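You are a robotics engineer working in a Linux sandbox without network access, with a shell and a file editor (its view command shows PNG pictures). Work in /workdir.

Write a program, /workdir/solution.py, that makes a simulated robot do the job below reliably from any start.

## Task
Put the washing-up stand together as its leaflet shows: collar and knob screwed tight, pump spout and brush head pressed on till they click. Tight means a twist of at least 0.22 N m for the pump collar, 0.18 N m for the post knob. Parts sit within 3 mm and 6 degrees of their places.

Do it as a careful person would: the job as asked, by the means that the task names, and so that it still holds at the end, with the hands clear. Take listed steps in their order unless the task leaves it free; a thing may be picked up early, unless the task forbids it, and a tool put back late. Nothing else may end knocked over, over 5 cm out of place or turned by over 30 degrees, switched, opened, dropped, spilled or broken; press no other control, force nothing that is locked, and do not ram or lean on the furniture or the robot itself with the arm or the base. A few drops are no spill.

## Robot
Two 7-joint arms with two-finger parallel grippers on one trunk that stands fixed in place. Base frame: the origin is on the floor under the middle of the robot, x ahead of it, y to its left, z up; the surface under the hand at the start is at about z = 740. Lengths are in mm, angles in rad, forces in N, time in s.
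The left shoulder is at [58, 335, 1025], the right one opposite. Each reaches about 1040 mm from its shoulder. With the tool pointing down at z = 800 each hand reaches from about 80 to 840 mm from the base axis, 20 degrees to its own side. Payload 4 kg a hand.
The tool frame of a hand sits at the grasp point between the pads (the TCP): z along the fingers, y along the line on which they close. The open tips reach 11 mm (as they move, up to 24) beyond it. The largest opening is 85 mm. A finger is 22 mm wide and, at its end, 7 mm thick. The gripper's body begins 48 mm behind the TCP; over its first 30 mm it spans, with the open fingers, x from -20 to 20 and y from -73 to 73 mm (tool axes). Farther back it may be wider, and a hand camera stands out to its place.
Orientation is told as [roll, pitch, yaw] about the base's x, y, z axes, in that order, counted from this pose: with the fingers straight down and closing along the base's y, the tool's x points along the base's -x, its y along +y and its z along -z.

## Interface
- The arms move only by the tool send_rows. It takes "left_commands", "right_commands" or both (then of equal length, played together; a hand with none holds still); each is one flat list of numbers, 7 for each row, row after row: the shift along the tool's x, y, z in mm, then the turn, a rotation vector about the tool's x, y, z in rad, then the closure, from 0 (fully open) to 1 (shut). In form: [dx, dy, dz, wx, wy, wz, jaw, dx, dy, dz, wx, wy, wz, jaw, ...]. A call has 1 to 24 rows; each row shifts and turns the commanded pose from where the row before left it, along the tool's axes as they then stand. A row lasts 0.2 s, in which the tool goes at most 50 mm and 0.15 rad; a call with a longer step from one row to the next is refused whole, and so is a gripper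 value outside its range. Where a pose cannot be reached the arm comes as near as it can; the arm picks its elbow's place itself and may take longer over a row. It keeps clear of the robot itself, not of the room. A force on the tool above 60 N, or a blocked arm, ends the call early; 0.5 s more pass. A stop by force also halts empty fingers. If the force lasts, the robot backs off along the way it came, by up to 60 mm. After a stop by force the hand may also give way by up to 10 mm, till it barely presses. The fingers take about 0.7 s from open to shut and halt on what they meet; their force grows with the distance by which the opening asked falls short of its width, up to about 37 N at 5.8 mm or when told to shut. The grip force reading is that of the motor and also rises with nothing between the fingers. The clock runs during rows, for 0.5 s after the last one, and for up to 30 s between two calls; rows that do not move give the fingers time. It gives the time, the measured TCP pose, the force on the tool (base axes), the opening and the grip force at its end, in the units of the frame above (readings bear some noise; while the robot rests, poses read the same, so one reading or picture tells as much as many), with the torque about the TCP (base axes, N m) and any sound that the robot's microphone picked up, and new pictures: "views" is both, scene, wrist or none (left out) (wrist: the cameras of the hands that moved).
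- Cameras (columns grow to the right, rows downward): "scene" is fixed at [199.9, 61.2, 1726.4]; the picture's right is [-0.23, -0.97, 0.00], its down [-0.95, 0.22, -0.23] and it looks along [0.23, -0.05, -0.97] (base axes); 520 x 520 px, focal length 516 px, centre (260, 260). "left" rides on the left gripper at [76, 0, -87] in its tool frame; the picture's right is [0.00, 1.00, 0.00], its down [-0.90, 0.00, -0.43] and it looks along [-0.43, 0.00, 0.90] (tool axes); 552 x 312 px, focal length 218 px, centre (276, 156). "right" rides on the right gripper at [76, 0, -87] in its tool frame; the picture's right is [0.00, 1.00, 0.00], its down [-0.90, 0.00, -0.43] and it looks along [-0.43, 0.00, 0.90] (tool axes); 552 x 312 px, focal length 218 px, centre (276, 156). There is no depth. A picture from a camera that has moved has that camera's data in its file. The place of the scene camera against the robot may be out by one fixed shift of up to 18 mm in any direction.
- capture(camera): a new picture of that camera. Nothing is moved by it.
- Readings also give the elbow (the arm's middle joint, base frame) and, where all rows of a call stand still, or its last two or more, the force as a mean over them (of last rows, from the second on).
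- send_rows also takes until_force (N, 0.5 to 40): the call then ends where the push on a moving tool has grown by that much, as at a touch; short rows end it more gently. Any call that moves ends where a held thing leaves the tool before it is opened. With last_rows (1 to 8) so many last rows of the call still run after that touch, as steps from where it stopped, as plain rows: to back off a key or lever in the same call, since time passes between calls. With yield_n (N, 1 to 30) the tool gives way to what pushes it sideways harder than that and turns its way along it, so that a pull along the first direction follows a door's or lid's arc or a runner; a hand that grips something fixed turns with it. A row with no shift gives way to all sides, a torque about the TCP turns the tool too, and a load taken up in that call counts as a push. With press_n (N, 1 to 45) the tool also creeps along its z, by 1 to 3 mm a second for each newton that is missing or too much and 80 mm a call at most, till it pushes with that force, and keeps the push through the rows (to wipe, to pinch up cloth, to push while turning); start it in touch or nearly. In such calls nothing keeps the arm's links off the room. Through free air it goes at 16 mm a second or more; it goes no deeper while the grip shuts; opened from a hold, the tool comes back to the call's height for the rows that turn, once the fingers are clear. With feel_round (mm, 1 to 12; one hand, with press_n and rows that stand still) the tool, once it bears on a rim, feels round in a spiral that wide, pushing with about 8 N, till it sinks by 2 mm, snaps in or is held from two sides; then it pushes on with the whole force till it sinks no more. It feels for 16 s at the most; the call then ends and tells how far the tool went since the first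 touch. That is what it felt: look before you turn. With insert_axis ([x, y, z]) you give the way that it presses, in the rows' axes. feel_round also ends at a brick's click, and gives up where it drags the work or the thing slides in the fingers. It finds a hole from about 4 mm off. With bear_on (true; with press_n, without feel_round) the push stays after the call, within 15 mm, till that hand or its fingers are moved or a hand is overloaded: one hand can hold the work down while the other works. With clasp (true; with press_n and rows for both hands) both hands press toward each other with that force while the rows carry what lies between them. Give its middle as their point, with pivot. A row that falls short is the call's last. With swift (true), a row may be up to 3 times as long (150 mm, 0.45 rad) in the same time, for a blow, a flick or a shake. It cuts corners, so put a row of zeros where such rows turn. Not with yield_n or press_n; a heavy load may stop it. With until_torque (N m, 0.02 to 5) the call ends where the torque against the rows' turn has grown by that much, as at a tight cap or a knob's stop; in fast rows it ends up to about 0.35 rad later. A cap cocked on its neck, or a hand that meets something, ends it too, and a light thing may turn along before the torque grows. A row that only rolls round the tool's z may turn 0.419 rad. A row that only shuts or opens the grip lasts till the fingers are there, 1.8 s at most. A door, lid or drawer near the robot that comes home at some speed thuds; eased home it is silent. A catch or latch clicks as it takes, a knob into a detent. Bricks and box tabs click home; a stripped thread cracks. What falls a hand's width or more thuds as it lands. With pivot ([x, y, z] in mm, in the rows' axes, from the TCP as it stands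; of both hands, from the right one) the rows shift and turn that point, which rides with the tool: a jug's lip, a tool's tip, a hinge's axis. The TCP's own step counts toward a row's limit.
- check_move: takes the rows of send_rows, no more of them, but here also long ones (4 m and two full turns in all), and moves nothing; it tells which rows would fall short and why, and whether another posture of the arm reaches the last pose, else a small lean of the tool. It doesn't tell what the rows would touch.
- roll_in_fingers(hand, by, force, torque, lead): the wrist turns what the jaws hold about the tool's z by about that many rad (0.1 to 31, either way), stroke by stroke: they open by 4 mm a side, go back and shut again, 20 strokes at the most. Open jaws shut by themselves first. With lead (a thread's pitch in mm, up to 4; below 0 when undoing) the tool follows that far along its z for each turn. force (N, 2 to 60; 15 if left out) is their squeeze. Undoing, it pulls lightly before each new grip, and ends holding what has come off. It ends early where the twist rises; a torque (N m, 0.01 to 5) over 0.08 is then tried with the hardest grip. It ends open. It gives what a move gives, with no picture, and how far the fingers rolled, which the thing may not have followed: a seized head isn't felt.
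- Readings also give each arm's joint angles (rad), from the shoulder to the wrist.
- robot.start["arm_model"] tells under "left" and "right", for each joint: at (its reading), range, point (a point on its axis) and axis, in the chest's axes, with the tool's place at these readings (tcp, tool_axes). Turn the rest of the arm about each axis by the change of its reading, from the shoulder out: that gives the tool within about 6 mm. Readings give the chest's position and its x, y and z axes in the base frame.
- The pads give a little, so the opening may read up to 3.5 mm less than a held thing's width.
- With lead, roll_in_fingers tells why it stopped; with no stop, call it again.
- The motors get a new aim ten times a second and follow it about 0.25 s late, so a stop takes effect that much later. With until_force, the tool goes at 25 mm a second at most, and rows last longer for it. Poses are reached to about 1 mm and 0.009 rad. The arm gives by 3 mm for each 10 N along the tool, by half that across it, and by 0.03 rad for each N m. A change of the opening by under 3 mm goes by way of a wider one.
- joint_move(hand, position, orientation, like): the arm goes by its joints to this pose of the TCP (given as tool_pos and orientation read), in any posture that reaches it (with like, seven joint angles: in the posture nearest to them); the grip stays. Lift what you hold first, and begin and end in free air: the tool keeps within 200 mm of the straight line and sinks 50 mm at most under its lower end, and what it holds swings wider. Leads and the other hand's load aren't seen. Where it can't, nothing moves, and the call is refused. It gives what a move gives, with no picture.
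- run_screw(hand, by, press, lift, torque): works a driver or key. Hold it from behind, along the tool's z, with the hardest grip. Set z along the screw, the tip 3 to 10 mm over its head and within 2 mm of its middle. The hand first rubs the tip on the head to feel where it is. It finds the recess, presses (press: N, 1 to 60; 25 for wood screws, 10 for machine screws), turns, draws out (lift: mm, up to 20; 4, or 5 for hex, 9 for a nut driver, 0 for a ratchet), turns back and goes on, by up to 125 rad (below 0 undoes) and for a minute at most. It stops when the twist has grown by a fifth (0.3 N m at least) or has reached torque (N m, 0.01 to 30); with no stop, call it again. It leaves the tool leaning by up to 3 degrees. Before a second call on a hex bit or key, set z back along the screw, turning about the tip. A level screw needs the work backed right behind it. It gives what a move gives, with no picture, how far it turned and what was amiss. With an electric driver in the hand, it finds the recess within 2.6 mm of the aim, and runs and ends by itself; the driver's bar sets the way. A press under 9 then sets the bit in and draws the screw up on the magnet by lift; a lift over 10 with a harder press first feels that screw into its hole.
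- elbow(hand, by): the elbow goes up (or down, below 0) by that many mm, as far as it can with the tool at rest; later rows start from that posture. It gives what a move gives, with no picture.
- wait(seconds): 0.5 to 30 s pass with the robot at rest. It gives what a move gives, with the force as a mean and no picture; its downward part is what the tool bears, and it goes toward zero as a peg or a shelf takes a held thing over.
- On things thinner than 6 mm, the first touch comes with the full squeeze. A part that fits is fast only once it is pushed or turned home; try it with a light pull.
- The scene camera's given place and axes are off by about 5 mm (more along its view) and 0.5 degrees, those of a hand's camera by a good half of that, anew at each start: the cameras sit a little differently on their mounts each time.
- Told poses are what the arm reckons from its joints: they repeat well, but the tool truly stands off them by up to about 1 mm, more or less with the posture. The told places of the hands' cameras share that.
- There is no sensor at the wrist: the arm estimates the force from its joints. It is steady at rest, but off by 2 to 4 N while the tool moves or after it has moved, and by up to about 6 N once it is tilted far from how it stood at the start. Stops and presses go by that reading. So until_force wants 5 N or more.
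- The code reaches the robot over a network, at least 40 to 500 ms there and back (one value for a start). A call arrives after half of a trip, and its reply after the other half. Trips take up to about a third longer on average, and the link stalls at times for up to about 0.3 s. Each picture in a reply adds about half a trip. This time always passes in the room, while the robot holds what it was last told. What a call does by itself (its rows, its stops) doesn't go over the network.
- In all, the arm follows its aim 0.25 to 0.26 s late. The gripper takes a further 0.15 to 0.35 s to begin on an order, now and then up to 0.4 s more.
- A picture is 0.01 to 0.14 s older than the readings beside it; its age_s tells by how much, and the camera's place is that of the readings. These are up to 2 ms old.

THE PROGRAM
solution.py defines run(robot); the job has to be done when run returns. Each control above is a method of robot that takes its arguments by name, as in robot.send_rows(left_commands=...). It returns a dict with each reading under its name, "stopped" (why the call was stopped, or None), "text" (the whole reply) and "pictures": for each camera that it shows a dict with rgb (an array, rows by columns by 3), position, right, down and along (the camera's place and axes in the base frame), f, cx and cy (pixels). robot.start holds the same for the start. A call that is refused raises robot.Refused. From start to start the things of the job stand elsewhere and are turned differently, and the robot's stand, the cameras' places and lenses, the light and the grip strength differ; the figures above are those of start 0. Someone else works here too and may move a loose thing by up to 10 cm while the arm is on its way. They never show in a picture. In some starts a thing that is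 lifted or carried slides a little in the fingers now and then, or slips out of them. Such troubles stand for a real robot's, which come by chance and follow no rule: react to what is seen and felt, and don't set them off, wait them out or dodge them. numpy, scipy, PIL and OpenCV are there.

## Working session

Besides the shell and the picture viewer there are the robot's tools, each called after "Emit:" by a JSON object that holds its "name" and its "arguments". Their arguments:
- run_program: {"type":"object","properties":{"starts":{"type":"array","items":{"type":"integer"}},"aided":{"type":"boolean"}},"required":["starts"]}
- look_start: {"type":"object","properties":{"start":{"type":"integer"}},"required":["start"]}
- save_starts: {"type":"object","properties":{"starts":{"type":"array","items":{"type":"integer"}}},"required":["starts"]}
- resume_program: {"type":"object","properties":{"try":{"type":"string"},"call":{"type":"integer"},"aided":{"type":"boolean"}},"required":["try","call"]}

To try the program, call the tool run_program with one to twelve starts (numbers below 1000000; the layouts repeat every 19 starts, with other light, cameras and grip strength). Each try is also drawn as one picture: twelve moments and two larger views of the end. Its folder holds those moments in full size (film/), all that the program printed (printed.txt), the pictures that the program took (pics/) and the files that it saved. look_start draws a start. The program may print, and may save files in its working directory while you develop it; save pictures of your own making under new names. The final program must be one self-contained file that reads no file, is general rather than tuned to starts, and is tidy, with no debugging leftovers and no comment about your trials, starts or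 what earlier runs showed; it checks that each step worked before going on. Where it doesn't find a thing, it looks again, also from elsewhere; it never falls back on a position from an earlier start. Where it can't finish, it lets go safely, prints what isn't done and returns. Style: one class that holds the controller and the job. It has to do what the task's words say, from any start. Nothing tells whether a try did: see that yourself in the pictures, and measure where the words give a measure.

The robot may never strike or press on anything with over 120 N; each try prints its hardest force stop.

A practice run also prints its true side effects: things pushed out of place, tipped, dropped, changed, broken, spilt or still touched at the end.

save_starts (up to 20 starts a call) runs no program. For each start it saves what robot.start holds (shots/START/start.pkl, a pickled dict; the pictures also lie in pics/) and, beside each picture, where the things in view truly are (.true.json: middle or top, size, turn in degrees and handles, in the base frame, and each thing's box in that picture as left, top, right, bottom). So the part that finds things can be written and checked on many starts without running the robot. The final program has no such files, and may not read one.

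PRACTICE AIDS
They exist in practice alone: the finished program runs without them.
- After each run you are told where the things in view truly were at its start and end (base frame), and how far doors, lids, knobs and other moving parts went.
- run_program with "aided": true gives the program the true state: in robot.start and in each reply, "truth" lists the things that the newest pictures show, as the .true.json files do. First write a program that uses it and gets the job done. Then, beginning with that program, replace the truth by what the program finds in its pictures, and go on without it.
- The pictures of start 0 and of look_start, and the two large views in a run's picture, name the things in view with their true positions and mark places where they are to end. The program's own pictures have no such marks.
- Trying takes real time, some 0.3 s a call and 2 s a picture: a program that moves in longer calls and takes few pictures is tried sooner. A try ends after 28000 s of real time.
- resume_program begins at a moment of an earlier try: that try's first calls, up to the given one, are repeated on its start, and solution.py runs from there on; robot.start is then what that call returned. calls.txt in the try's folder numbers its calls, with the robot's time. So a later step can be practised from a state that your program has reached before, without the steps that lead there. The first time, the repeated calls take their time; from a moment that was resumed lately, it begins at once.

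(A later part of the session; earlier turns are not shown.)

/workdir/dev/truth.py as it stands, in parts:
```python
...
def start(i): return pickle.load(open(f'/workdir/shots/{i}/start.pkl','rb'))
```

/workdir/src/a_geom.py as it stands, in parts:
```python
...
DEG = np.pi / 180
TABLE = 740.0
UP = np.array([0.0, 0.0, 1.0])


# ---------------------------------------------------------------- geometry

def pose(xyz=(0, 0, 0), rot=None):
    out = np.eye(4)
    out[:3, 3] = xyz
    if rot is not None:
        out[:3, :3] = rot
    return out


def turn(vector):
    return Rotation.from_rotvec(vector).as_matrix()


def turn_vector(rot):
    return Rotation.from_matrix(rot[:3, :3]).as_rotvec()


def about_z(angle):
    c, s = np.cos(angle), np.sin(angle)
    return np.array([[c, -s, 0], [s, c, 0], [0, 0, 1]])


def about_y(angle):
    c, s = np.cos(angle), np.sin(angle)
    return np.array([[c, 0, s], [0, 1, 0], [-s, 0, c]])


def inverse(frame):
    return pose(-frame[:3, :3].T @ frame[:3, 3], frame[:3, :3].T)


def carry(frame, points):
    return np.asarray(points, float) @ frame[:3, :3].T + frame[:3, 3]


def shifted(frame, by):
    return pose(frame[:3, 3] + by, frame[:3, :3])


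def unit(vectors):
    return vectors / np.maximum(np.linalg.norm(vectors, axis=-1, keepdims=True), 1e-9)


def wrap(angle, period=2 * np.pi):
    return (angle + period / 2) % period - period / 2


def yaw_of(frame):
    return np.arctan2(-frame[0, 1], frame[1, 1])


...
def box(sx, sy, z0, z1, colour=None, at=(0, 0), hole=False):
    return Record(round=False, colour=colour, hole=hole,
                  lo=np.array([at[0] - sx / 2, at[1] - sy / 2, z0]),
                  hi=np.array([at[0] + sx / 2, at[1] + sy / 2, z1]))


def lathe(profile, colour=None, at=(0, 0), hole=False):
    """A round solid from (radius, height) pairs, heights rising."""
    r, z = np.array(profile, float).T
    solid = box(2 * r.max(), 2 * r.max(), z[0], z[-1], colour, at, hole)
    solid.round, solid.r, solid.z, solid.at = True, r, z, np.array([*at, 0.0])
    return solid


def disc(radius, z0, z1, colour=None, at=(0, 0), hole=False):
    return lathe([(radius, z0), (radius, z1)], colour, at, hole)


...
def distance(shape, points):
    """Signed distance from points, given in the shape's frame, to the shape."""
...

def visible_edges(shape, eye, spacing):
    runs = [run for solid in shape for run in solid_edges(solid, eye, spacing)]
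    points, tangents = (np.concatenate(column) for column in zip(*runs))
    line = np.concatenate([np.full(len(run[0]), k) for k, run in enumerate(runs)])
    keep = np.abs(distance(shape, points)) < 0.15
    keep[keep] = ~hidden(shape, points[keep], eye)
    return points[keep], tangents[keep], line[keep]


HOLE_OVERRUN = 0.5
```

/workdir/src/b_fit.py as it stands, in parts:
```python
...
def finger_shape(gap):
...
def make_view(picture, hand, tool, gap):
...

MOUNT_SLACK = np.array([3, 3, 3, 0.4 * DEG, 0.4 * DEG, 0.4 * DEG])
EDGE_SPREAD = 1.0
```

Emit:
{"name": "run_program", "arguments": {"starts": [19,20,21,22], "aided": true}}

```text
start 19: the program ran to its end; ended at 36 s after 25 calls; force stops 0; side effects: none; picture: runs/009_start19/film.png
truly, at the start (base frame, mm): stand base middle [516.0, 54.0, 753.0], turned -90.0 degrees; soap flask middle [506.0, 309.0, 787.0], turned 169.0 degrees; pump insert middle [516.0, -165.0, 798.0], turned -91.0 degrees; sponge grid middle [385.0, 175.0, 748.0], turned -154.0 degrees; brush pot middle [626.0, -131.0, 761.0], turned 124.0 degrees; brush handle middle [644.0, -211.0, 801.0], turned -10.0 degrees; square post middle [515.0, -221.0, 867.0], turned -91.0 degrees; cloth bar middle [411.0, -69.0, 753.0], turned -97.0 degrees; pump collar middle [622.0, 328.0, 748.0], turned -6.0 degrees; pump spout middle [391.0, 299.0, 752.0], turned 85.0 degrees; brush head middle [337.0, -44.0, 758.0], turned 32.0 degrees; post knob middle [661.0, -44.0, 749.0], turned -98.0 degrees; packing block middle [516.0, -193.0, 775.0], turned -91.0 degrees; link piece middle [645.0, -295.0, 747.0], turned -90.0 degrees
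truly, at the end (base frame, mm): stand base middle [516.0, 54.0, 753.0], turned -90.0 degrees; soap flask middle [506.0, 309.0, 787.0], turned 169.0 degrees; pump insert middle [516.0, -165.0, 798.0], turned -91.0 degrees; sponge grid middle [385.0, 175.0, 748.0], turned -154.0 degrees; brush pot middle [626.0, -131.0, 761.0], turned 124.0 degrees; brush handle middle [644.0, -211.0, 801.0], turned -10.0 degrees; square post middle [515.0, -221.0, 867.0], turned -91.0 degrees; cloth bar middle [411.0, -69.0, 753.0], turned -97.0 degrees; pump collar middle [622.0, 328.0, 748.0], turned -6.0 degrees; pump spout middle [391.0, 299.0, 752.0], turned 85.0 degrees; brush head middle [337.0, -44.0, 758.0], turned 32.0 degrees; post knob middle [661.0, -44.0, 749.0], turned -98.0 degrees
move right [ 260 -370 1100] err [ 0.1 -0.5 -0.1] [ 0.08 -0.22 -0.07] F [0.5, -0.4, 1.4] t 2.5
move left [ 444.2  313.3 1111.2] err [0. 0. 0.] [0. 0. 0.] F [0.5, 1.3, 1.6] t 3.5
move left [ 430.  240. 1045.] err [-0.6 -0.3  0.1] [-0.11  0.17  0.01] F [0.9, 0.8, 1.4] t 6.7
[0.051, 0.197, -0.225, 1.648, 0.044, 1.306, 1.29] [140.9, 330.9, 1438.1]
move left [ 400.  350. 1045.] err [0.3 0.5 0.1] [0.11 0.11 0.03] F [1.0, -1.2, 0.4] t 10.1
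[-0.033, 0.094, 0.033, 1.765, -0.002, 1.286, 0.066] [98.9, 336.9, 1443.9]
move left [ 590.  350. 1045.] err [ 0.4 -0.2  0.4] [-0.    0.29  0.09] F [0.9, -0.2, 1.8] t 12.1
[-0.017, 0.546, 0.044, 1.117, -0.023, 1.484, 0.054] [279.2, 339.1, 1383.9]
move left [ 590.  130. 1045.] err [0.  0.  0.5] [0.29 0.12 0.21] F [-0.1, 1.8, 0.4] t 14.1
[0.367, 0.646, 0.012, 0.944, -0.003, 1.555, -0.358] [298.0, 244.0, 1361.0]
move left [ 400.  130. 1045.] err [-0.1 -0.2  0. ] [0.   0.   0.09] F [0.2, -0.5, 0.6] t 16.3
[0.496, 0.218, -0.042, 1.614, 0.01, 1.309, -0.541] [142.1, 290.8, 1436.0]
move left [ 240.  370. 1100.] err [ 0.2 -0.4 -0.2] [-0.    0.06  0.09] F [0.4, 2.0, 0.8] t 19.5
[0.258, -0.342, 0.295, 1.941, 0.098, 1.531, 0.016] [-73.2, 371.2, 1422.2]
move right [ 260. -370. 1100.] err [-0.1 -0.3 -0.5] [-0.18 -0.19  0.1 ] F [1.0, -0.8, 0.5] t 20.5
move right [ 430. -160. 1045.] err [ 0.4  0.4 -1.7] [-0.29  0.29  0.1 ] F [-0.1, 0.2, 0.8] t 22.6
[0.246, 0.267, -0.243, 1.564, 0.068, 1.326, 1.077] [168.0, -308.9, 1431.1]
move right [ 400. -270. 1045.] err [ 0.3  0.  -0.7] [-0.12 -0.17 -0.32] F [1.2, -0.7, 0.2] t 26.1
[0.188, 0.101, 0.019, 1.758, 0.0, 1.278, -0.175] [103.0, -326.9, 1443.1]
move right [ 590. -270. 1045.] err [ 1.1 -0.9 -0.9] [-0.11 -0.11 -0.09] F [2.2, 0.6, 1.9] t 28.1
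[0.136, 0.552, 0.049, 1.112, -0.023, 1.477, -0.094] [280.0, -305.9, 1383.0]
move right [ 590.  -50. 1045.] err [ 0.7 -0.2 -0.9] [-0.23 -0.11 -0.09] F [1.0, -1.6, 0.9] t 30.2
[0.496, 0.747, 0.03, 0.761, -0.016, 1.634, -0.478] [313.8, -199.1, 1333.0]
move right [ 400.  -50. 1045.] err [-0.1 -0.2 -0.3] [ 0.11 -0.4  -0.09] F [1.6, -0.1, 1.0] t 32.3
[0.674, 0.319, -0.017, 1.477, 0.009, 1.34, -0.695] [166.1, -252.1, 1424.1]
move right [ 240. -370. 1100.] err [ 0.3  0.3 -0.9] [-0.   -0.11 -0.09] F [1.3, -0.2, 0.6] t 35.9
[0.384, -0.361, 0.367, 1.946, 0.127, 1.532, -0.044] [-73.9, -390.0, 1419.0]

start 20: the program ran to its end; ended at 41 s after 26 calls; force stops 0; side effects: none; picture: runs/009_start20/film.png
truly, at the start (base frame, mm): stand base middle [466.0, 72.0, 753.0], turned 81.0 degrees; soap flask middle [622.0, 311.0, 787.0], turned 6.0 degrees; pump insert middle [546.0, -123.0, 798.0], turned -102.0 degrees; sponge grid middle [329.0, 111.0, 748.0], turned 9.0 degrees; brush pot middle [423.0, -137.0, 761.0], turned 129.0 degrees; brush handle middle [316.0, -300.0, 801.0], turned 153.0 degrees; square post middle [535.0, -178.0, 867.0], turned -102.0 degrees; cloth bar middle [320.0, -84.0, 753.0], turned 106.0 degrees; pump collar middle [307.0, 330.0, 748.0], turned 41.0 degrees; pump spout middle [435.0, 349.0, 752.0], turned -89.0 degrees; brush head middle [409.0, -241.0, 758.0], turned 46.0 degrees; post knob middle [238.0, -175.0, 749.0], turned -158.0 degrees; packing block middle [541.0, -151.0, 775.0], turned -102.0 degrees; link piece middle [545.0, -295.0, 747.0], turned -90.0 degrees; stand leaflet middle [751.0, 8.0, 873.0], turned -105.0 degrees; power block middle [615.0, -297.0, 751.0], turned -90.0 degrees
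truly, at the end (base frame, mm): stand base middle [466.0, 72.0, 753.0], turned 81.0 degrees; soap flask middle [622.0, 311.0, 787.0], turned 6.0 degrees; pump insert middle [546.0, -123.0, 798.0], turned -102.0 degrees; sponge grid middle [329.0, 111.0, 748.0], turned 9.0 degrees; brush pot middle [423.0, -137.0, 761.0], turned 129.0 degrees; brush handle middle [316.0, -300.0, 801.0], turned 153.0 degrees; square post middle [535.0, -178.0, 867.0], turned -102.0 degrees; cloth bar middle [320.0, -84.0, 753.0], turned 106.0 degrees; pump collar middle [307.0, 330.0, 748.0], turned 41.0 degrees; pump spout middle [435.0, 349.0, 752.0], turned -89.0 degrees; brush head middle [409.0, -241.0, 758.0], turned 46.0 degrees; post knob middle [238.0, -175.0, 749.0], turned -158.0 degrees
move right [ 260 -370 1100] err [-0.1 -0.8  0. ] [ 0.07  0.15 -0.07] F [1.0, 0.4, 0.2] t 2.6
move left [ 501.6  376.8 1096.7] err [ 0.  -0.2  0. ] [0. 0. 0.] F [-0.5, 0.2, -0.2] t 3.5
move left [ 465.8   308.4  1070.85] err [ 0.1   0.4  -0.05] [-0.04  0.04  0.01] F [0.9, 1.9, 0.4] t 7.5
move left [ 430.  240. 1045.] err [-0.1  0.2  0.9] [ 0.11 -0.   -0.1 ] F [1.3, 1.0, 1.1] t 11.6
[0.386, 0.183, 0.18, 1.658, -0.031, 1.304, 1.374] [134.1, 306.0, 1438.2]
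move left [ 400.  350. 1045.] err [0.  0.3 0.9] [-0.23 -0.17  0.02] F [1.1, 0.0, 0.4] t 14.8
[0.3, 0.084, 0.405, 1.778, -0.038, 1.283, 0.113] [98.2, 324.0, 1444.2]
move left [ 590.  350. 1045.] err [0.7 0.  0. ] [-0.11  0.11 -0.21] F [1.1, 1.3, 2.1] t 16.8
[0.194, 0.56, 0.442, 1.133, -0.23, 1.496, 0.211] [282.9, 292.8, 1380.1]
move left [ 590.  130. 1045.] err [0.1 0.3 0.1] [ 0.11 -0.23 -0.21] F [0.6, 1.5, 1.2] t 18.6
[0.546, 0.651, 0.414, 0.967, -0.243, 1.562, -0.208] [282.9, 201.1, 1358.0]
move left [ 400.  130. 1045.] err [-0.1 -0.2  0.7] [-0.17 -0.11 -0.21] F [0.5, 2.6, 1.2] t 20.7
[0.827, 0.216, 0.375, 1.627, -0.084, 1.311, -0.435] [127.0, 265.9, 1435.0]
move left [ 240.  370. 1100.] err [-0.4  0.5  0.4] [-0.29 -0.11 -0.09] F [0.7, 0.6, 1.2] t 23.1
[0.7, -0.426, 0.525, 1.948, 0.204, 1.566, -0.211] [-67.1, 445.0, 1409.0]
move right [ 260. -370. 1100.] err [ 0.  -0.1  0. ] [-0.08  0.22 -0.02] F [0.9, -1.8, -0.3] t 24.1
move right [ 430. -160. 1045.] err [ 0.  -0.8 -0.1] [-0.06 -0.    0.22] F [-0.3, -0.3, -0.7] t 26.9
[0.14, 0.272, -0.377, 1.567, 0.103, 1.325, 1.045] [170.0, -320.1, 1431.0]
move right [ 400. -270. 1045.] err [ 0.3 -0.2 -1. ] [ 0.17 -0.11  0.09] F [0.8, -0.7, -0.3] t 31.0
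[0.08, 0.108, -0.098, 1.754, 0.009, 1.279, -0.178] [105.0, -332.0, 1442.9]
move right [ 590. -270. 1045.] err [ 0.6 -0.7 -0.2] [0.23 0.11 0.09] F [-0.2, -0.7, -0.5] t 32.9
[0.075, 0.557, -0.059, 1.105, 0.028, 1.482, -0.127] [282.1, -318.9, 1382.0]
move right [ 590.  -50. 1045.] err [ 0.9 -1.3 -0.6] [ 0.    0.   -0.02] F [1.3, -0.6, 0.0] t 35.5
[0.457, 0.75, -0.065, 0.756, 0.045, 1.637, -0.503] [318.8, -208.1, 1333.2]
move right [ 400.  -50. 1045.] err [ 1.4 -0.5 -0.3] [0.   0.   0.09] F [1.0, -0.8, 0.4] t 38.2
[0.602, 0.33, -0.113, 1.463, 0.038, 1.351, -0.717] [175.1, -257.1, 1423.2]
move right [ 240. -370. 1100.] err [ 0.  -1.2 -0.5] [ 0.29 -0.11  0.09] F [0.9, -1.8, -0.3] t 40.9
[0.227, -0.342, 0.288, 1.943, 0.091, 1.527, 0.042] [-74.0, -366.9, 1422.0]

start 21: the program ran to its end; ended at 34 s after 25 calls; force stops 1, the hardest at 60 N; side effects: none; picture: runs/009_start21/film.png
truly, at the start (base frame, mm): stand base middle [482.0, 78.0, 753.0], turned -89.0 degrees; soap flask middle [555.0, 361.0, 787.0], turned 175.0 degrees; pump insert middle [524.0, -100.0, 798.0], turned -102.0 degrees; sponge grid middle [349.0, 216.0, 748.0], turned -66.0 degrees; brush pot middle [420.0, -280.0, 761.0], turned 129.0 degrees; brush handle middle [596.0, -32.0, 801.0], turned -46.0 degrees; square post middle [513.0, -154.0, 867.0], turned -102.0 degrees; cloth bar middle [383.0, 44.0, 753.0], turned -96.0 degrees; pump collar middle [373.0, 307.0, 748.0], turned -54.0 degrees; pump spout middle [316.0, 90.0, 752.0], turned -10.0 degrees; brush head middle [619.0, 41.0, 758.0], turned 143.0 degrees; post knob middle [453.0, 346.0, 749.0], turned -172.0 degrees; packing block middle [518.0, -127.0, 775.0], turned -102.0 degrees; link piece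 middle [595.0, -245.0, 747.0], turned -90.0 degrees; power block middle [665.0, -247.0, 751.0], turned -90.0 degrees; stand leaflet middle [783.0, 129.0, 873.0], turned -95.0 degrees
truly, at the end (base frame, mm): stand base middle [482.0, 78.0, 753.0], turned -89.0 degrees; soap flask middle [555.0, 361.0, 787.0], turned 175.0 degrees; pump insert middle [524.0, -100.0, 798.0], turned -102.0 degrees; sponge grid middle [349.0, 216.0, 748.0], turned -66.0 degrees; brush pot middle [420.0, -280.0, 761.0], turned 129.0 degrees; brush handle middle [596.0, -32.0, 801.0], turned -46.0 degrees; square post middle [513.0, -154.0, 867.0], turned -102.0 degrees; cloth bar middle [383.0, 44.0, 753.0], turned -96.0 degrees; pump collar middle [373.0, 307.0, 748.0], turned -54.0 degrees; pump spout middle [316.0, 90.0, 752.0], turned -10.0 degrees; brush head middle [619.0, 41.0, 758.0], turned 143.0 degrees; post knob middle [453.0, 346.0, 749.0], turned -172.0 degrees
move right [ 260 -370 1100] err [0.2 0.3 0.2] [-0.2   0.05 -0.13] F [-0.8, -0.6, 0.4] t 3.2
move left [ 440.4  319.  1050.5] err [ 0.2 -0.2  0. ] [0. 0. 0.] F [-1.1, 1.7, 1.5] t 4.2
move left [ 430.  240. 1045.] err [ 3.9 31.   1.9] [  0.04   0.11 -35.4 ] F [-0.5, 0.3, 0.6] t 6.6
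[0.963, 1.087, 2.194, 1.681, -0.944, 2.051, -3.06] [286.9, 31.2, 1215.9]
move left [ 400.  350. 1045.] err [ 33.7 -77.8   2.2] [   0.35   -0.37 -125.  ] F [1.1, 0.4, 1.7] t 7.9
[0.962, 1.086, 2.197, 1.688, -0.948, 2.047, -3.061] [287.0, 32.0, 1216.9]
move left [ 590.  350. 1045.] err [-162.5  -84.3    1. ] [   0.35   -0.37 -125.  ] F [0.0, 0.9, 0.8] t 9.2
[0.986, 1.089, 2.21, 1.705, -0.939, 2.049, -3.063] [280.0, 25.1, 1215.2]
move left [ 590.  130. 1045.] err [-343.   262.3   -0.7] [   0.58   -0.81 -124.99] F [0.4, -1.3, 0.2] t 11.4
[1.025, 0.785, 2.471, 2.105, -0.471, 1.696, -2.553] [230.0, 81.8, 1319.0]
move left [ 400.  130. 1045.] err [-52.4 378.6  -0.6] [   3.37   -1.69 -123.57] F [-18.7, -39.6, 1.6] t 13.7
[0.56, 0.689, 1.965, 1.836, -0.681, 1.599, -2.648] [298.0, 197.0, 1345.8]
STOP stopped in row 2 (left hand): the force on the tool passed its limit at 60 N (the readings are from after the stop); the commanded pose is now the measured one
[0.579, 0.728, 1.963, 1.791, -0.738, 1.602, -2.73] [306.1, 186.1, 1335.0]
move right [ 260. -370. 1100.] err [-0.1  0.2  0.1] [-0.2   0.05 -0.13] F [1.7, -0.4, 2.4] t 16.1
move right [ 430. -160. 1045.] err [-0.4 -1.3 -1. ] [ 0.11 -0.   -0.01] F [1.4, 0.0, 0.3] t 19.0
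[0.222, 0.26, -0.264, 1.574, 0.068, 1.318, 1.077] [165.1, -312.1, 1432.1]
move right [ 400. -270. 1045.] err [-1.2 -1.8 -0.2] [-0.29  0.   -0.21] F [0.6, -0.4, -0.8] t 22.6
[0.169, 0.103, -0.002, 1.756, 0.005, 1.286, -0.176] [103.0, -328.0, 1443.0]
move right [ 590. -270. 1045.] err [-0.6 -1.   0. ] [-0.29  0.   -0.21] F [0.4, -1.1, -0.9] t 25.5
[0.127, 0.55, 0.03, 1.114, -0.012, 1.48, -0.103] [278.9, -306.9, 1384.1]
move right [ 590.  -50. 1045.] err [-0.6 -0.3 -1.2] [-0.52  0.06 -0.21] F [1.7, -0.4, 0.6] t 27.8
[0.494, 0.749, 0.014, 0.756, -0.002, 1.642, -0.487] [314.8, -199.0, 1333.1]
move right [ 400.  -50. 1045.] err [ 0.4 -0.7 -1.2] [-0.29  0.12 -0.21] F [3.1, -0.2, -0.1] t 30.7
[0.663, 0.328, -0.033, 1.468, 0.014, 1.351, -0.7] [170.0, -251.0, 1423.2]
move right [ 240. -370. 1100.] err [-1.5 -0.3 -0.8] [ 0.11 -0.11 -0.15] F [0.8, 0.2, 0.4] t 33.6
[0.351, -0.361, 0.347, 1.948, 0.12, 1.532, -0.03] [-75.9, -386.1, 1418.8]

start 22: the program ran to its end; ended at 35 s after 25 calls; force stops 0; side effects: none; picture: runs/009_start22/film.png
truly, at the start (base frame, mm): stand base middle [512.0, 57.0, 753.0], turned -93.0 degrees; soap flask middle [635.0, 155.0, 787.0], turned 19.0 degrees; pump insert middle [655.0, -129.0, 798.0], turned -70.0 degrees; sponge grid middle [453.0, 330.0, 748.0], turned -78.0 degrees; brush pot middle [527.0, -323.0, 761.0], turned -57.0 degrees; brush handle middle [374.0, -255.0, 801.0], turned -25.0 degrees; square post middle [674.0, -181.0, 867.0], turned -70.0 degrees; cloth bar middle [378.0, 99.0, 753.0], turned -112.0 degrees; pump collar middle [620.0, -33.0, 748.0], turned -62.0 degrees; pump spout middle [576.0, 305.0, 752.0], turned -137.0 degrees; brush head middle [445.0, -178.0, 758.0], turned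 57.0 degrees; post knob middle [363.0, 262.0, 749.0], turned -24.0 degrees; stand leaflet middle [828.0, 149.0, 873.0], turned -77.0 degrees
truly, at the end (base frame, mm): stand base middle [512.0, 57.0, 753.0], turned -93.0 degrees; soap flask middle [635.0, 155.0, 787.0], turned 19.0 degrees; pump insert middle [655.0, -129.0, 798.0], turned -70.0 degrees; sponge grid middle [453.0, 330.0, 748.0], turned -78.0 degrees; brush pot middle [527.0, -323.0, 761.0], turned -57.0 degrees; brush handle middle [374.0, -255.0, 801.0], turned -25.0 degrees; square post middle [674.0, -181.0, 867.0], turned -70.0 degrees; cloth bar middle [378.0, 99.0, 753.0], turned -112.0 degrees; pump collar middle [620.0, -33.0, 748.0], turned -62.0 degrees; pump spout middle [576.0, 305.0, 752.0], turned -137.0 degrees; brush head middle [445.0, -178.0, 758.0], turned 57.0 degrees; post knob middle [363.0, 262.0, 749.0], turned -24.0 degrees
move right [ 260 -370 1100] err [-0.8 -0.7 -0.1] [ 0.3  -0.32 -0.13] F [0.9, 1.8, 1.1] t 2.4
move left [ 466.8  277.7 1045. ] err [0.2 0.5 0.5] [ 0.   -0.11  0.  ] F [1.1, -0.8, -1.3] t 3.2
move left [ 430.  240. 1045.] err [-0.6  0.3 -0.2] [0.11 0.   0.18] F [0.3, 1.2, -1.7] t 6.3
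[-0.152, 0.218, -0.482, 1.644, 0.106, 1.306, 1.218] [146.0, 349.0, 1436.0]
move left [ 400.  350. 1045.] err [0.4 0.7 0.1] [-0.29  0.   -0.09] F [-0.6, -0.2, -1.0] t 9.5
[-0.239, 0.101, -0.188, 1.758, 0.016, 1.285, 0.047] [98.9, 345.1, 1443.1]
move left [ 590.  350. 1045.] err [0.5 0.3 0.4] [-0.17  0.23 -0.32] F [0.4, 0.4, -0.5] t 11.3
[-0.129, 0.557, -0.164, 1.112, 0.084, 1.484, -0.014] [278.9, 364.0, 1383.2]
move left [ 590.  130. 1045.] err [0.3 0.4 0.5] [ 0.11  0.11 -0.21] F [0.9, -0.7, -1.4] t 13.2
[0.269, 0.656, -0.199, 0.941, 0.122, 1.557, -0.426] [308.0, 266.9, 1358.9]
move left [ 400.  130. 1045.] err [0.  0.3 0.2] [-0.23 -0.11 -0.32] F [-1.2, -0.3, -1.1] t 15.2
[0.323, 0.229, -0.257, 1.609, 0.058, 1.309, -0.581] [150.0, 306.0, 1435.0]
move left [ 240.  370. 1100.] err [0.2 0.2 0.1] [-0.17  0.12 -0.32] F [0.1, 0.5, -0.3] t 18.2
[0.0, -0.319, 0.145, 1.936, 0.044, 1.524, 0.141] [-71.1, 336.0, 1424.1]
move right [ 260. -370. 1100.] err [-0.6  0.5 -0.4] [ 0.11  0.04 -0.13] F [1.6, -0.6, 0.7] t 19.0
move right [ 430. -160. 1045.] err [-0.6 -0.6 -0.2] [-0.    0.17  0.1 ] F [1.0, 0.1, 2.0] t 21.8
[0.471, 0.246, 0.059, 1.576, -0.017, 1.323, 1.162] [154.1, -288.1, 1433.0]
move right [ 400. -270. 1045.] err [-0.6 -0.7 -0.8] [ 0.11 -0.11 -0.09] F [2.6, 1.7, 1.6] t 25.0
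[0.431, 0.096, 0.291, 1.766, -0.03, 1.281, -0.133] [100.9, -317.1, 1442.9]
move right [ 590. -270. 1045.] err [-0.2 -0.3 -0.7] [ 0.11 -0.11 -0.09] F [0.2, -0.2, 0.7] t 27.6
[0.3, 0.557, 0.363, 1.126, -0.192, 1.489, 0.026] [276.0, -269.0, 1380.9]
move right [ 590.  -50. 1045.] err [-0.6  0.2 -0.7] [-0.17  0.   -0.15] F [0.7, 0.2, 1.1] t 29.4
[0.613, 0.75, 0.349, 0.771, -0.232, 1.649, -0.374] [299.0, -169.0, 1331.0]
move right [ 400.  -50. 1045.] err [ 0.8  0.  -0.7] [ 0.11 -0.11 -0.09] F [1.2, 0.5, 1.7] t 32.0
[0.911, 0.326, 0.319, 1.48, -0.105, 1.351, -0.586] [147.8, -225.1, 1423.0]
move right [ 240. -370. 1100.] err [-1.1 -0.6 -0.8] [ 0.4  -0.29 -0.09] F [0.6, 0.3, 1.4] t 34.7
[0.728, -0.438, 0.539, 1.953, 0.213, 1.566, -0.232] [-67.1, -450.9, 1407.1]
```

```bash
cd /workdir
python3 - <<'E'
import re
s=open('src/a_geom.py').read()
s=s.replace("\n\nHOLE_OVERRUN = 0.5\n","")
s=s.replace("UP = np.array([0.0, 0.0, 1.0])\n","""UP = np.array([0.0, 0.0, 1.0])
TOOL_DOWN = np.diag([-1.0, 1.0, -1.0])
HOLE_OVERRUN = 0.5  # holes stand this far out of the face that they open
EDGE_SPREAD = 1.0  # pixels

# How freely a pose may change in a fit: three shifts, then three turns.
MOUNT_SLACK = np.array([3, 3, 3, 0.4 * DEG, 0.4 * DEG, 0.4 * DEG])
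ON_TABLE = np.array([20, 20, 0, 0, 0, 0.5])
""")
s=s.replace('''def visible_edges(''','''def surface(shape, spacing):
    """Points spread over the shape's outer faces, and the colour at each."""
    def steps(a, b):
        return np.linspace(a, b, max(2, int(np.ceil((b - a) / spacing)) + 1))

    points, colours = [], []
    for solid in (s for s in shape if not s.hole):
        if solid.round:
            rings = [(np.interp(z, solid.z, solid.r), z) for z in steps(solid.z[0], solid.z[-1])]
            rings += [(r, solid.z[end]) for end in (0, -1) for r in steps(0, solid.r[end])[:-1]]
            own = np.array([solid.at + [r * np.cos(a / r), r * np.sin(a / r), z]
                            for r, z in np.add(rings, 1e-6) for a in steps(0, 2 * np.pi * r)[:-1]])
        else:
            own = np.stack(np.meshgrid(*map(steps, solid.lo, solid.hi)), -1).reshape(-1, 3)
        own = own[np.abs(distance(shape, own)) < 0.15]
        points.append(own)
        colours += [solid.colour] * len(own)
    return np.concatenate(points), np.array(colours)


def visible_edges(''')
open('src/a_geom.py','w').write(s)
s=open('src/b_fit.py').read()
s=s[:s.index("\nMOUNT_SLACK =")]
open('src/b_fit.py','w').write(s)
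E
cat > src/ab_parts.py <<'E'


# ------------------------------------------------------------------- parts

def part(name, shape, symmetry, on=None, seat=(0, 0, 0), width=0, low=0, depth=0, bite=19):
    """A part, with its origin under its middle.

    symmetry: the least turn that leaves it the same (0: round). It belongs at
    seat in the frame of the part named by on, and slides in by depth to get
    there. It is gripped across width; the pads stay above the height low, and
    its axis crosses them bite from their tips.
    """
    return Record(name=name, shape=shape, symmetry=symmetry, on=on, seat=pose(seat), width=width,
                  low=low, depth=depth, bite=bite, cloud=surface(shape, 6)[0], pose=None,
                  held=False, fitted=False, slack=ON_TABLE, pivot=np.zeros(3))


def make_parts():
    full, half, quarter = 2 * np.pi, np.pi, np.pi / 2
    parts = [
        part("base", [box(249.7, 119.7, 0, 26, "beige"),
                      box(53.5, 53.5, 12.3, 26.5, at=(-85, -12), hole=True),
                      box(73.7, 49.6, 19.6, 26.5, at=(0, -24), hole=True),
                      disc(23.8, 11.5, 26.5, at=(85, -14), hole=True),
                      box(16.6, 16.6, 6, 26.5, at=(0, 36), hole=True)], full),
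        part("block", [box(104, 48, 0, 70, "wood")], half),
        part("leaflet", [box(420, 297, -1, 0, "paper", at=(0, 148.5))], full),
        part("flask", [box(51, 51, 0, 80, "green"), disc(14.7, 80, 94, "green"),
                       lathe([(8.7, 4), (8.7, 92.5), (10.7, 94.5)], hole=True)],
             quarter, "base", (-85, -12, 12), width=52, low=38, depth=14),
        part("grid", [box(71.7, 47.8, 0, 16, "brown")]
             + [box(5, 34.5, -0.5, 16.5, at=(12 * k, 0), hole=True) for k in range(-2, 3)],
             half, "base", (0, -24, 20), width=48, low=7, depth=6, bite=6),
        part("pot", [disc(22.9, 0, 42, "green"), lathe([(16, 5), (16, 40), (18.5, 42.5)], hole=True)],
             0, "base", (85, -14, 12), width=45.6, low=17, depth=14, bite=12),
        part("insert", [disc(3, 0, 46, "white"), lathe([(4, 46), (8, 56), (8, 77)], "white"),
                        disc(14.1, 77, 80, "white"), disc(7.4, 80, 96, "white"), disc(4, 96, 108, "steel")],
             0, "flask", (0, 0, 17), width=15, low=81.5, depth=77, bite=8),
        part("handle", [lathe([(14.9, 0), (14.9, 34), (9.2, 50), (11, 112)], "wood"),
                        disc(4.5, 112, 121, "wood")],
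             0, "pot", (0, 0, 5), width=21.2, low=70, depth=37),
        part("collar", [disc(19.5, 0, 16, "steel"), disc(8, 13, 16.5, hole=True)],
             0, "flask", (0, 0, 84), width=38.8, low=2.5, depth=41, bite=7),
        part("spout", [lathe([(11.9, 0), (11.9, 20.5), (9.8, 24)], "black"),
                       box(8, 26, 16, 22.3, "black", at=(0, -22.7))],
             full, "insert", (0, 0, 96), width=24, low=2.5, depth=12, bite=10),
        part("head", [disc(21, 0, 15.6, "wood"), lathe([(19, 15.6), (21.1, 36)], "straw")],
             0, "handle", (0, 0, 112), width=42, low=2.5, depth=9, bite=7),
        part("post", [box(15.6, 15.6, 0, 170.5, "brown"), box(9.8, 9.8, 170.5, 181.3, "brown"),
                      disc(2.5, 181.3, 194, "steel")],
             quarter, "base", (0, 36, 6), width=16, low=130, depth=20),
        part("bar", [box(149.7, 21.7, 0, 12, "brown"), box(10.6, 10.6, -0.5, 12.5, hole=True),
                     disc(4, 12, 26, "steel", at=(66, 0)), disc(4, 12, 26, "steel", at=(-66, 0))],
             half, "post", (0, 0, 170.5), width=22, low=2, depth=23.5, bite=6),
        part("knob", [lathe([(13.1, 0), (13.1, 16), (10.6, 19)], "black")],
             0, "bar", (0, 0, 12), width=27, low=2.5, depth=11.5, bite=7),
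    ]
    return {p.name: p for p in parts}
E
cat > src/d_arm.py <<'E'


# --------------------------------------------------------------------- arms

UPPER_ARM, FOREARM, WRIST_TO_TCP = 421.0, 314.5, 309.5


def tool_pose(xyz, yaw, tilt=0.0):
    """The tool with its closing line level, tilted about that line."""
    return pose(xyz, about_z(yaw) @ about_y(tilt) @ TOOL_DOWN)


def hand_shape(gap):
    """Fingers, gripper body, camera and wrist in the tool's frame."""
    return finger_shape(gap) + [disc(53, -150, -81), disc(48, -360, -150),
                                box(56, 44, -132, -76, at=(80, 0)), box(50, 96, -205, -140, at=(58, 0))]


def corners(shape):
    return np.array([[x, y, z] for s in shape for x in (s.lo[0], s.hi[0])
                     for y in (s.lo[1], s.hi[1]) for z in (s.lo[2], s.hi[2])])


def posture(hand, tool):
    """The arm's build with the elbow on top.

    roll is the last joint's angle from the gap in its range, where the camera
    faces the shoulder; bend is the angle between forearm and tool.
    """
    span = tool[:3, 3] - WRIST_TO_TCP * tool[:3, 2] - hand.shoulder
    reach = np.linalg.norm(span)
    ahead = span / reach
    along = np.clip((reach ** 2 + UPPER_ARM ** 2 - FOREARM ** 2) / (2 * reach), 0, UPPER_ARM)
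    elbow = along * ahead + np.sqrt(UPPER_ARM ** 2 - along ** 2) * unit(UP - ahead[2] * ahead)
    forearm = unit(span - elbow) @ tool[:3, :3]
    return Record(reach=reach, heading=np.arctan2(span[1], span[0]), bend=np.arccos(forearm[2]),
                  roll=np.arctan2(-forearm[1], -forearm[0]) % (2 * np.pi), elbow=hand.shoulder + elbow)


def strain(hand, tool):
    """0 for an easy pose, 1 at the edge of what the arm can do."""
    arm = posture(hand, tool)
    return max(0, (arm.reach - 670) / 55, (290 - arm.reach) / 42, (arm.bend - 1.8) / 0.2,
               (0.45 - arm.bend) / 0.35, (abs(arm.roll - np.pi) - 135 * DEG) / (35 * DEG))


def swing(hand, start, roll, goal, via=None):
    """Poses from start to goal that keep the last joint, now at roll, within its range."""
    a, b = start[:3, 3], goal[:3, 3]
    bulge = np.zeros(3) if via is None else np.array([*(via - (a + b)[:2] / 2), 0])
    first, last = posture(hand, start), posture(hand, goal)
    veer, spin = last.heading - first.heading, last.roll - roll
    spin += wrap(yaw_of(goal) - yaw_of(start) - veer - spin)
    leans = [about_z(-yaw_of(end)) @ end[:3, :3] for end in (start, goal)]
    tip = turn_vector(leans[1] @ leans[0].T)
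    count = 2 + int(max((np.linalg.norm(b - a) + 2 * np.linalg.norm(bulge)) / 25,
                        (abs(veer + spin) + np.linalg.norm(tip)) / 0.11))
    path = []
    for share in np.arange(1, count + 1) / count:
        share -= 0.25 * np.sin(2 * np.pi * share) / (2 * np.pi)
        rot = about_z(yaw_of(start) + share * (veer + spin)) @ turn(share * tip) @ leans[0]
        step = pose(a + share * (b - a) + np.sin(np.pi * share) * bulge, rot)
        off_course = posture(hand, step).heading - first.heading - share * veer
        path.append(pose(step[:3, 3], about_z(off_course) @ rot))
    return path


def rows_along(start, path, closure, step):
    """Rows for send_rows, none longer than step."""
    rows, here = [], start
    for goal in path:
        shift, spin = goal[:3, 3] - here[:3, 3], turn_vector(inverse(here) @ goal)
        count = max(1, int(np.ceil(max(np.linalg.norm(shift) / step, np.linalg.norm(spin) / 0.145))))
        for k in range(count):
            axes = here[:3, :3] @ turn(spin * k / count)
            rows.append([*(shift @ axes / count), *(spin / count), closure])
        here = goal
    return rows
E
cat > src/e_control.py <<'E'


class StandAssembler:
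    """The controller and the job. A step that cannot be finished raises RuntimeError."""

    def __init__(self, robot):
        self.robot = robot
        self.state = dict(robot.start)
        self.parts = make_parts()
        self.left = self.make_hand("left", 1, (400, 370, 1270))
        self.right = self.make_hand("right", -1, (380, -520, 1200))
        self.left_bound = max(self.tool(self.left)[1, 3], self.state["left_elbow"][1]) + 80

    def make_hand(self, name, side, rest):
        hand = Record(name=name, side=side, rest=tool_pose(rest, np.pi), closure=0.0, load=None, offsets=[],
                      shoulder=np.add(self.state["chest position"], self.state["arm_model"][name]["point"][1]))
        hand.told_mount = inverse(self.tool(hand)) @ self.told_camera(self.state["pictures"][name])
        hand.mount = hand.told_mount.copy()
        return hand

    # ------------------------------------------------------------ readings

    def call(self, control, **arguments):
        reply = getattr(self.robot, control)(**arguments)
        self.state.update(reply)
        return reply

    def tool(self, hand):
        rot = Rotation.from_euler("xyz", self.state[hand.name + "_orientation"]).as_matrix()
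        return pose(self.state[hand.name + "_tool_pos"], rot @ TOOL_DOWN)

    def gap(self, hand):
        return float(np.clip(self.state[hand.name + "_finger_gap"], 0, 85))

    def roll(self, hand):
        return np.pi - hand.side * self.state[hand.name + "_joint angles"][6]

    def other(self, hand):
        return self.left if hand is self.right else self.right

    @staticmethod
    def told_camera(picture):
        axes = np.column_stack([picture["right"], picture["down"], picture["along"]])
        return pose(picture["position"], Rotation.from_matrix(axes).as_matrix())

    def view(self, hand, picture):
        return make_view(picture, hand, self.tool(hand), self.gap(hand))

    def look(self, hand):
        self.call("wait", seconds=0.5)
        return self.view(hand, self.call("capture", camera=hand.name)["pictures"][hand.name])

    # -------------------------------------------------------------- motion

    def follow(self, hand, path, step=40, **options):
        """Moves along the poses; gives the last reply."""
        rows = rows_along(self.tool(hand), path, hand.closure, step)
        for chunk in np.array_split(np.array(rows), -(-len(rows) // 24)):
            reply = self.call("send_rows", **{hand.name + "_commands": chunk.ravel().tolist()}, **options)
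            if reply["stopped"]:
                break
        return reply

    def shift(self, hand, by, step=20, **options):
        return self.follow(hand, [shifted(self.tool(hand), by)], step, **options)

    def set_gap(self, hand, gap):
        hand.closure = float(np.clip(1 - gap / 85, 0, 1))
        return self.follow(hand, [self.tool(hand)])

    def standing(self, but=()):
        names = [p.name for p in but]
        return [p for p in self.parts.values() if p.pose is not None and not p.held and p.name not in names]

    def obstacles(self, hand, but=()):
        other = self.other(hand)
        clouds = [carry(p.pose, p.cloud) for p in self.standing(but)]
        return np.concatenate(clouds + [carry(other.rest, HAND_CLOUD)])

    def clearance(self, tool, gap, obstacles, load=None, grip=None):
        """The least distance, up to 40, from the hand and its load to the obstacles."""
        least = 40.0
        for shape, frame in [(hand_shape(gap), tool)] + ([(load.shape, tool @ grip)] if load else []):
            solids = [s for s in shape if not s.hole]
            outline = carry(frame, corners(solids))
            least = min(least, self.left_bound + 20 - outline[:, 1].max())
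            near = obstacles[obstacles[:, 2] > outline[:, 2].min() - least]
            near = near[np.all((near > outline.min(0) - least) & (near < outline.max(0) + least), axis=1)]
            if len(near):
                least = min(least, distance(solids, carry(inverse(frame), near)).min())
        return least

    def route(self, hand, start, roll, goal, gap, load=None, grip=None):
        """A short clear way: up, across and down. None if there is none."""
        obstacles = self.obstacles(hand, [load] if load else [])
        a, b = start[:3, 3], goal[:3, 3]
        aside = unit(np.cross(UP, b - a + [1e-3, 0, 0]))[:2]
        vias = [(0, None), (300, hand.shoulder[:2] + [380, -130 * hand.side])]
        vias += [(40 + abs(d), (a + b)[:2] / 2 + d * aside) for d in (-140, -90, -45, 45, 90, 140)]
        heights = np.arange(max(a[2], b[2]), max(a[2], b[2], TABLE + 440) + 1, 20)
        ends = min(self.clearance(end, gap, obstacles, load, grip) for end in (start, goal))
        small = np.linalg.norm(b - a) < 100 and np.linalg.norm(turn_vector(inverse(start) @ goal)) < 0.3
        for margin in (min(20, ends - 1) if small else 20, min(8, ends - 1)):
            for _, height, via in sorted(((extra + 2 * z, z, via) for z in heights for extra, via in vias),
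                                         key=lambda option: option[0]):
                lifted = [shifted(end, (height - end[2, 3]) * UP) for end in (start, goal)]
                lifted = [self.within_reach(hand, high, end) for high, end in zip(lifted, (start, goal))]
                path = [lifted[0]] + swing(hand, lifted[0], roll, lifted[1], via)
                if all(246 < posture(hand, step).reach < 728 for step in path) and all(
                        self.clearance(path[k], gap, obstacles, load, grip) >= margin
                        for k in np.argsort(np.arange(len(path)) * 0.382 % 1)):
                    return path + [goal]
        return None

    @staticmethod
    def within_reach(hand, high, low):
        while posture(hand, high).reach > 722 and high[2, 3] > low[2, 3] + 5:
            high = shifted(high, -5 * UP)
        return high

    def travel(self, hand, goal):
        """Takes the hand to the goal round whatever stands between."""
        if goal is not hand.rest:
            self.park(self.other(hand))
        load = hand.load
        for _ in range(3):
            path = self.route(hand, self.tool(hand), self.roll(hand), goal, self.gap(hand),
                              load, load.pose if load else None)
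            if path is None:
                raise RuntimeError(f"the {hand.name} hand finds no clear way")
            stopped = self.follow(hand, path)["stopped"]
            miss = inverse(self.tool(hand)) @ goal
            if not stopped and np.linalg.norm(miss[:3, 3]) < 6 and np.linalg.norm(turn_vector(miss)) < 3 * DEG:
                return self.raise_elbow(hand)
            self.shift(hand, 30 * UP)
            self.raise_elbow(hand)
        raise RuntimeError(f"the {hand.name} hand does not get there")

    def raise_elbow(self, hand):
        """Brings a strayed elbow back on top, away from the room and the other arm."""
        stray = self.state[hand.name + "_elbow"] - posture(hand, self.tool(hand)).elbow
        if np.linalg.norm(stray) > 50:
            self.call("elbow", hand=hand.name, by=100)

    def park(self, hand):
        if np.linalg.norm(self.tool(hand)[:3, 3] - hand.rest[:3, 3]) > 20:
            self.travel(hand, hand.rest)
E
cat > src/f_job.py <<'E'

    # ------------------------------------------------------------- finding

    def sweep(self, hand):
        """Pictures of the hand's half of the table from above everything on it."""
        views = []
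        for x, y, yaw in ((430, 170, 270), (430, 170, 90), (400, 300, 180), (590, 300, 180),
                          (590, 90, 180), (400, 90, 180)):
            self.travel(hand, tool_pose((x, 40 + hand.side * y, TABLE + 305), hand.side * yaw * DEG))
            views.append(self.look(hand))
        return views
E
sed -i 's/^def corners(shape):/HAND_CLOUD = surface(hand_shape(85), 25)[0]\n\n\ndef corners(shape):/' src/d_arm.py
cat > dev/hooks.py <<'E'


import pickle, time, traceback
np.set_printoptions(precision=2, suppress=True, linewidth=220)
_LOG = open('log.txt', 'w')
def log(*a):
    print(*a, file=_LOG, flush=True)
TN = {'base':'stand base','block':'packing block','leaflet':'stand leaflet','flask':'soap flask','grid':'sponge grid','pot':'brush pot','insert':'pump insert','handle':'brush handle','collar':'pump collar','spout':'pump spout','head':'brush head','post':'square post','bar':'cloth bar','knob':'post knob'}
class Dev(StandAssembler):
    nview = 0; ncall = 0
    def __init__(s, robot):
        s.T = {t['name']: t for t in robot.start.get('truth') or []}
        super().__init__(robot)
    def call(s, control, **a):
        r = super().call(control, **a); s.ncall += 1
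        for t in r.get('truth') or []: s.T[t['name']] = t
        h = a.get('hand') or ('left' if 'left_commands' in a else 'right' if 'right_commands' in a else None)
        extra = [l for l in r['text'].split('\n') if not l.startswith(('time_s', 'left_', 'right_', 'chest', 'left joints', 'right joints', 'taken', 'stops so far'))]
        if h and control != 'check_move':
            log(f"  #{s.ncall} {s.state['time_s']} {control} {h}", {k: (len(v) // 7 if 'commands' in k else np.round(v, 2).tolist()) for k, v in a.items() if k != 'hand'}, s.state[h + '_tool_pos'], s.state[h + '_orientation'], 'F', s.state[h + '_force'], 'gap', s.state[h + '_finger_gap'], 'el', s.state[h + '_elbow'][1], *extra)
        elif extra: log(f'  #{s.ncall}', control, *extra)
        return r
    def view(s, hand, picture):
        v = super().view(hand, picture); v.index = s.nview
        pickle.dump(dict(pic=picture, hand=hand.name, tool=v.tool, gap=s.gap(hand), mount=hand.mount, T=dict(s.T), ncall=s.ncall,
                         parts={n: (p.pose, p.held, p.fitted) for n, p in s.parts.items()}), open(f'v{s.nview:03d}.pkl', 'wb'))
        log(f'  view {s.nview} {hand.name}'); s.nview += 1
        return v
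E
cat > dev/build.sh <<'E'
#!/bin/bash
cd /workdir
if [ -n "$1" ]; then cat $(LC_ALL=C ls src/*.py) dev/hooks.py $1 > solution.py; else cat $(LC_ALL=C ls src/*.py) > solution.py; fi
python3 -m py_compile solution.py && wc -l solution.py
E
chmod +x dev/build.sh
cat > dev/x_survey.py <<'E'
def run(robot):
    s=Dev(robot)
    for h in (s.left,s.right): s.view(h,robot.start['pictures'][h.name])
    for h in (s.left,s.right): s.sweep(h)
E
dev/build.sh dev/x_survey.py
```

```text
698 solution.py
```

Emit:
{"name": "run_program", "arguments": {"starts": [21], "aided": true}}

```text
start 21: the program ran to its end; ended at 89 s after 42 calls; force stops 0; side effects: none; picture: runs/010_start21/film.png
truly, at the start (base frame, mm): stand base middle [482.0, 78.0, 753.0], turned -89.0 degrees; soap flask middle [555.0, 361.0, 787.0], turned 175.0 degrees; pump insert middle [524.0, -100.0, 798.0], turned -102.0 degrees; sponge grid middle [349.0, 216.0, 748.0], turned -66.0 degrees; brush pot middle [420.0, -280.0, 761.0], turned 129.0 degrees; brush handle middle [596.0, -32.0, 801.0], turned -46.0 degrees; square post middle [513.0, -154.0, 867.0], turned -102.0 degrees; cloth bar middle [383.0, 44.0, 753.0], turned -96.0 degrees; pump collar middle [373.0, 307.0, 748.0], turned -54.0 degrees; pump spout middle [316.0, 90.0, 752.0], turned -10.0 degrees; brush head middle [619.0, 41.0, 758.0], turned 143.0 degrees; post knob middle [453.0, 346.0, 749.0], turned -172.0 degrees; packing block middle [518.0, -127.0, 775.0], turned -102.0 degrees; link piece middle [595.0, -245.0, 747.0], turned -90.0 degrees; power block middle [665.0, -247.0, 751.0], turned -90.0 degrees; stand leaflet middle [783.0, 129.0, 873.0], turned -95.0 degrees
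truly, at the end (base frame, mm): stand base middle [482.0, 78.0, 753.0], turned -89.0 degrees; soap flask middle [555.0, 361.0, 787.0], turned 175.0 degrees; pump insert middle [524.0, -100.0, 798.0], turned -102.0 degrees; sponge grid middle [349.0, 216.0, 748.0], turned -66.0 degrees; brush pot middle [420.0, -280.0, 761.0], turned 129.0 degrees; brush handle middle [596.0, -32.0, 801.0], turned -46.0 degrees; square post middle [513.0, -154.0, 867.0], turned -102.0 degrees; cloth bar middle [383.0, 44.0, 753.0], turned -96.0 degrees; pump collar middle [373.0, 307.0, 748.0], turned -54.0 degrees; pump spout middle [316.0, 90.0, 752.0], turned -10.0 degrees; brush head middle [619.0, 41.0, 758.0], turned 143.0 degrees; post knob middle [453.0, 346.0, 749.0], turned -172.0 degrees; packing block middle [518.0, -127.0, 775.0], turned -102.0 degrees; link piece middle [595.0, -245.0, 747.0], turned -90.0 degrees; power block middle [665.0, -247.0, 751.0], turned -90.0 degrees
```

```bash
cd /workdir; grep -v view $(ls -d runs/*_start21 | tail -1)/log.txt | cut -c1-200
```

```text
  #1 4.3 send_rows right {'right_commands': 18} [418.8, -278.8, 1200.3] [0.003, -0.002, -1.361] F [-1.8, -1.1, 1.4] gap 85.3 el -328.9
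  #2 8.5 send_rows right {'right_commands': 17} [379.5, -520.2, 1199.9] [-0.004, 0.004, -3.141] F [1.8, 0.1, 0.4] gap 85.3 el -352.2
  #3 12.8 send_rows left {'left_commands': 18} [429.7, 209.5, 1045.2] [-0.002, 0.003, -1.574] F [-1.9, 0.0, 0.8] gap 85.3 el 235.2
  #4 14.5 elbow left {'by': 100} [430.1, 209.8, 1045.1] [-0.002, 0.003, -1.574] F [-0.8, 0.8, 0.3] gap 85.3 el 265.1 left hand out of reach, approached as far as the arm can: row 1
  #7 20.1 send_rows left {'left_commands': 16} [430.1, 210.0, 1045.0] [-0.002, 0.0, -3.14] F [-2.7, 0.9, 1.9] gap 85.3 el 285.0
  #8 24.1 send_rows left {'left_commands': 16} [430.0, 209.5, 1045.0] [0.0, 0.003, 1.574] F [-1.4, 0.9, 1.5] gap 85.3 el 300.9
  #11 30.3 send_rows left {'left_commands': 18} [399.9, 340.8, 1044.7] [0.005, 0.0, -3.14] F [-2.4, -0.2, -0.5] gap 85.3 el 323.9
  #14 35.2 send_rows left {'left_commands': 11} [590.5, 338.6, 1045.3] [-0.004, -0.002, 3.141] F [-1.5, 0.9, 1.8] gap 85.3 el 290.0
  #17 40.1 send_rows left {'left_commands': 12} [589.2, 130.4, 1045.3] [0.004, 0.0, 3.134] F [-0.2, -0.6, 0.1] gap 85.3 el 204.1
  #20 44.8 send_rows left {'left_commands': 11} [399.4, 128.4, 1044.9] [0.002, 0.0, -3.136] F [-0.9, -0.1, 0.4] gap 85.3 el 265.3
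  #23 52.3 send_rows left {'left_commands': 18} [399.5, 369.8, 1270.2] [-0.004, 0.003, 3.138] F [-1.0, 1.0, 1.6] gap 85.3 el 333.0
  #24 57.5 send_rows right {'right_commands': 22} [430.2, -130.4, 1043.4] [0.005, 0.005, 1.565] F [-0.6, -0.6, 0.3] gap 85.3 el -269.1
  #27 63.0 send_rows right {'right_commands': 16} [430.6, -130.8, 1045.1] [0.002, 0.003, -3.14] F [0.7, 0.5, -1.0] gap 85.3 el -290.0
  #28 67.0 send_rows right {'right_commands': 16} [431.0, -130.8, 1045.1] [0.001, 0.002, -1.571] F [1.0, -0.1, 0.0] gap 85.3 el -312.0
  #31 73.0 send_rows right {'right_commands': 18} [400.0, -260.5, 1044.9] [-0.002, -0.002, -3.138] F [0.3, 0.1, 0.3] gap 85.3 el -330.8
  #34 77.7 send_rows right {'right_commands': 11} [590.7, -259.9, 1045.2] [-0.002, -0.002, 3.138] F [0.8, 1.4, 0.6] gap 85.3 el -314.0
  #37 82.6 send_rows right {'right_commands': 12} [589.6, -50.1, 1044.6] [0.002, -0.001, -3.14] F [-0.4, 1.0, -0.2] gap 85.3 el -208.1
  #40 87.2 send_rows right {'right_commands': 11} [399.4, -49.6, 1044.9] [-0.002, 0.005, 3.14] F [1.2, -1.2, 0.7] gap 85.3 el -258.1
```

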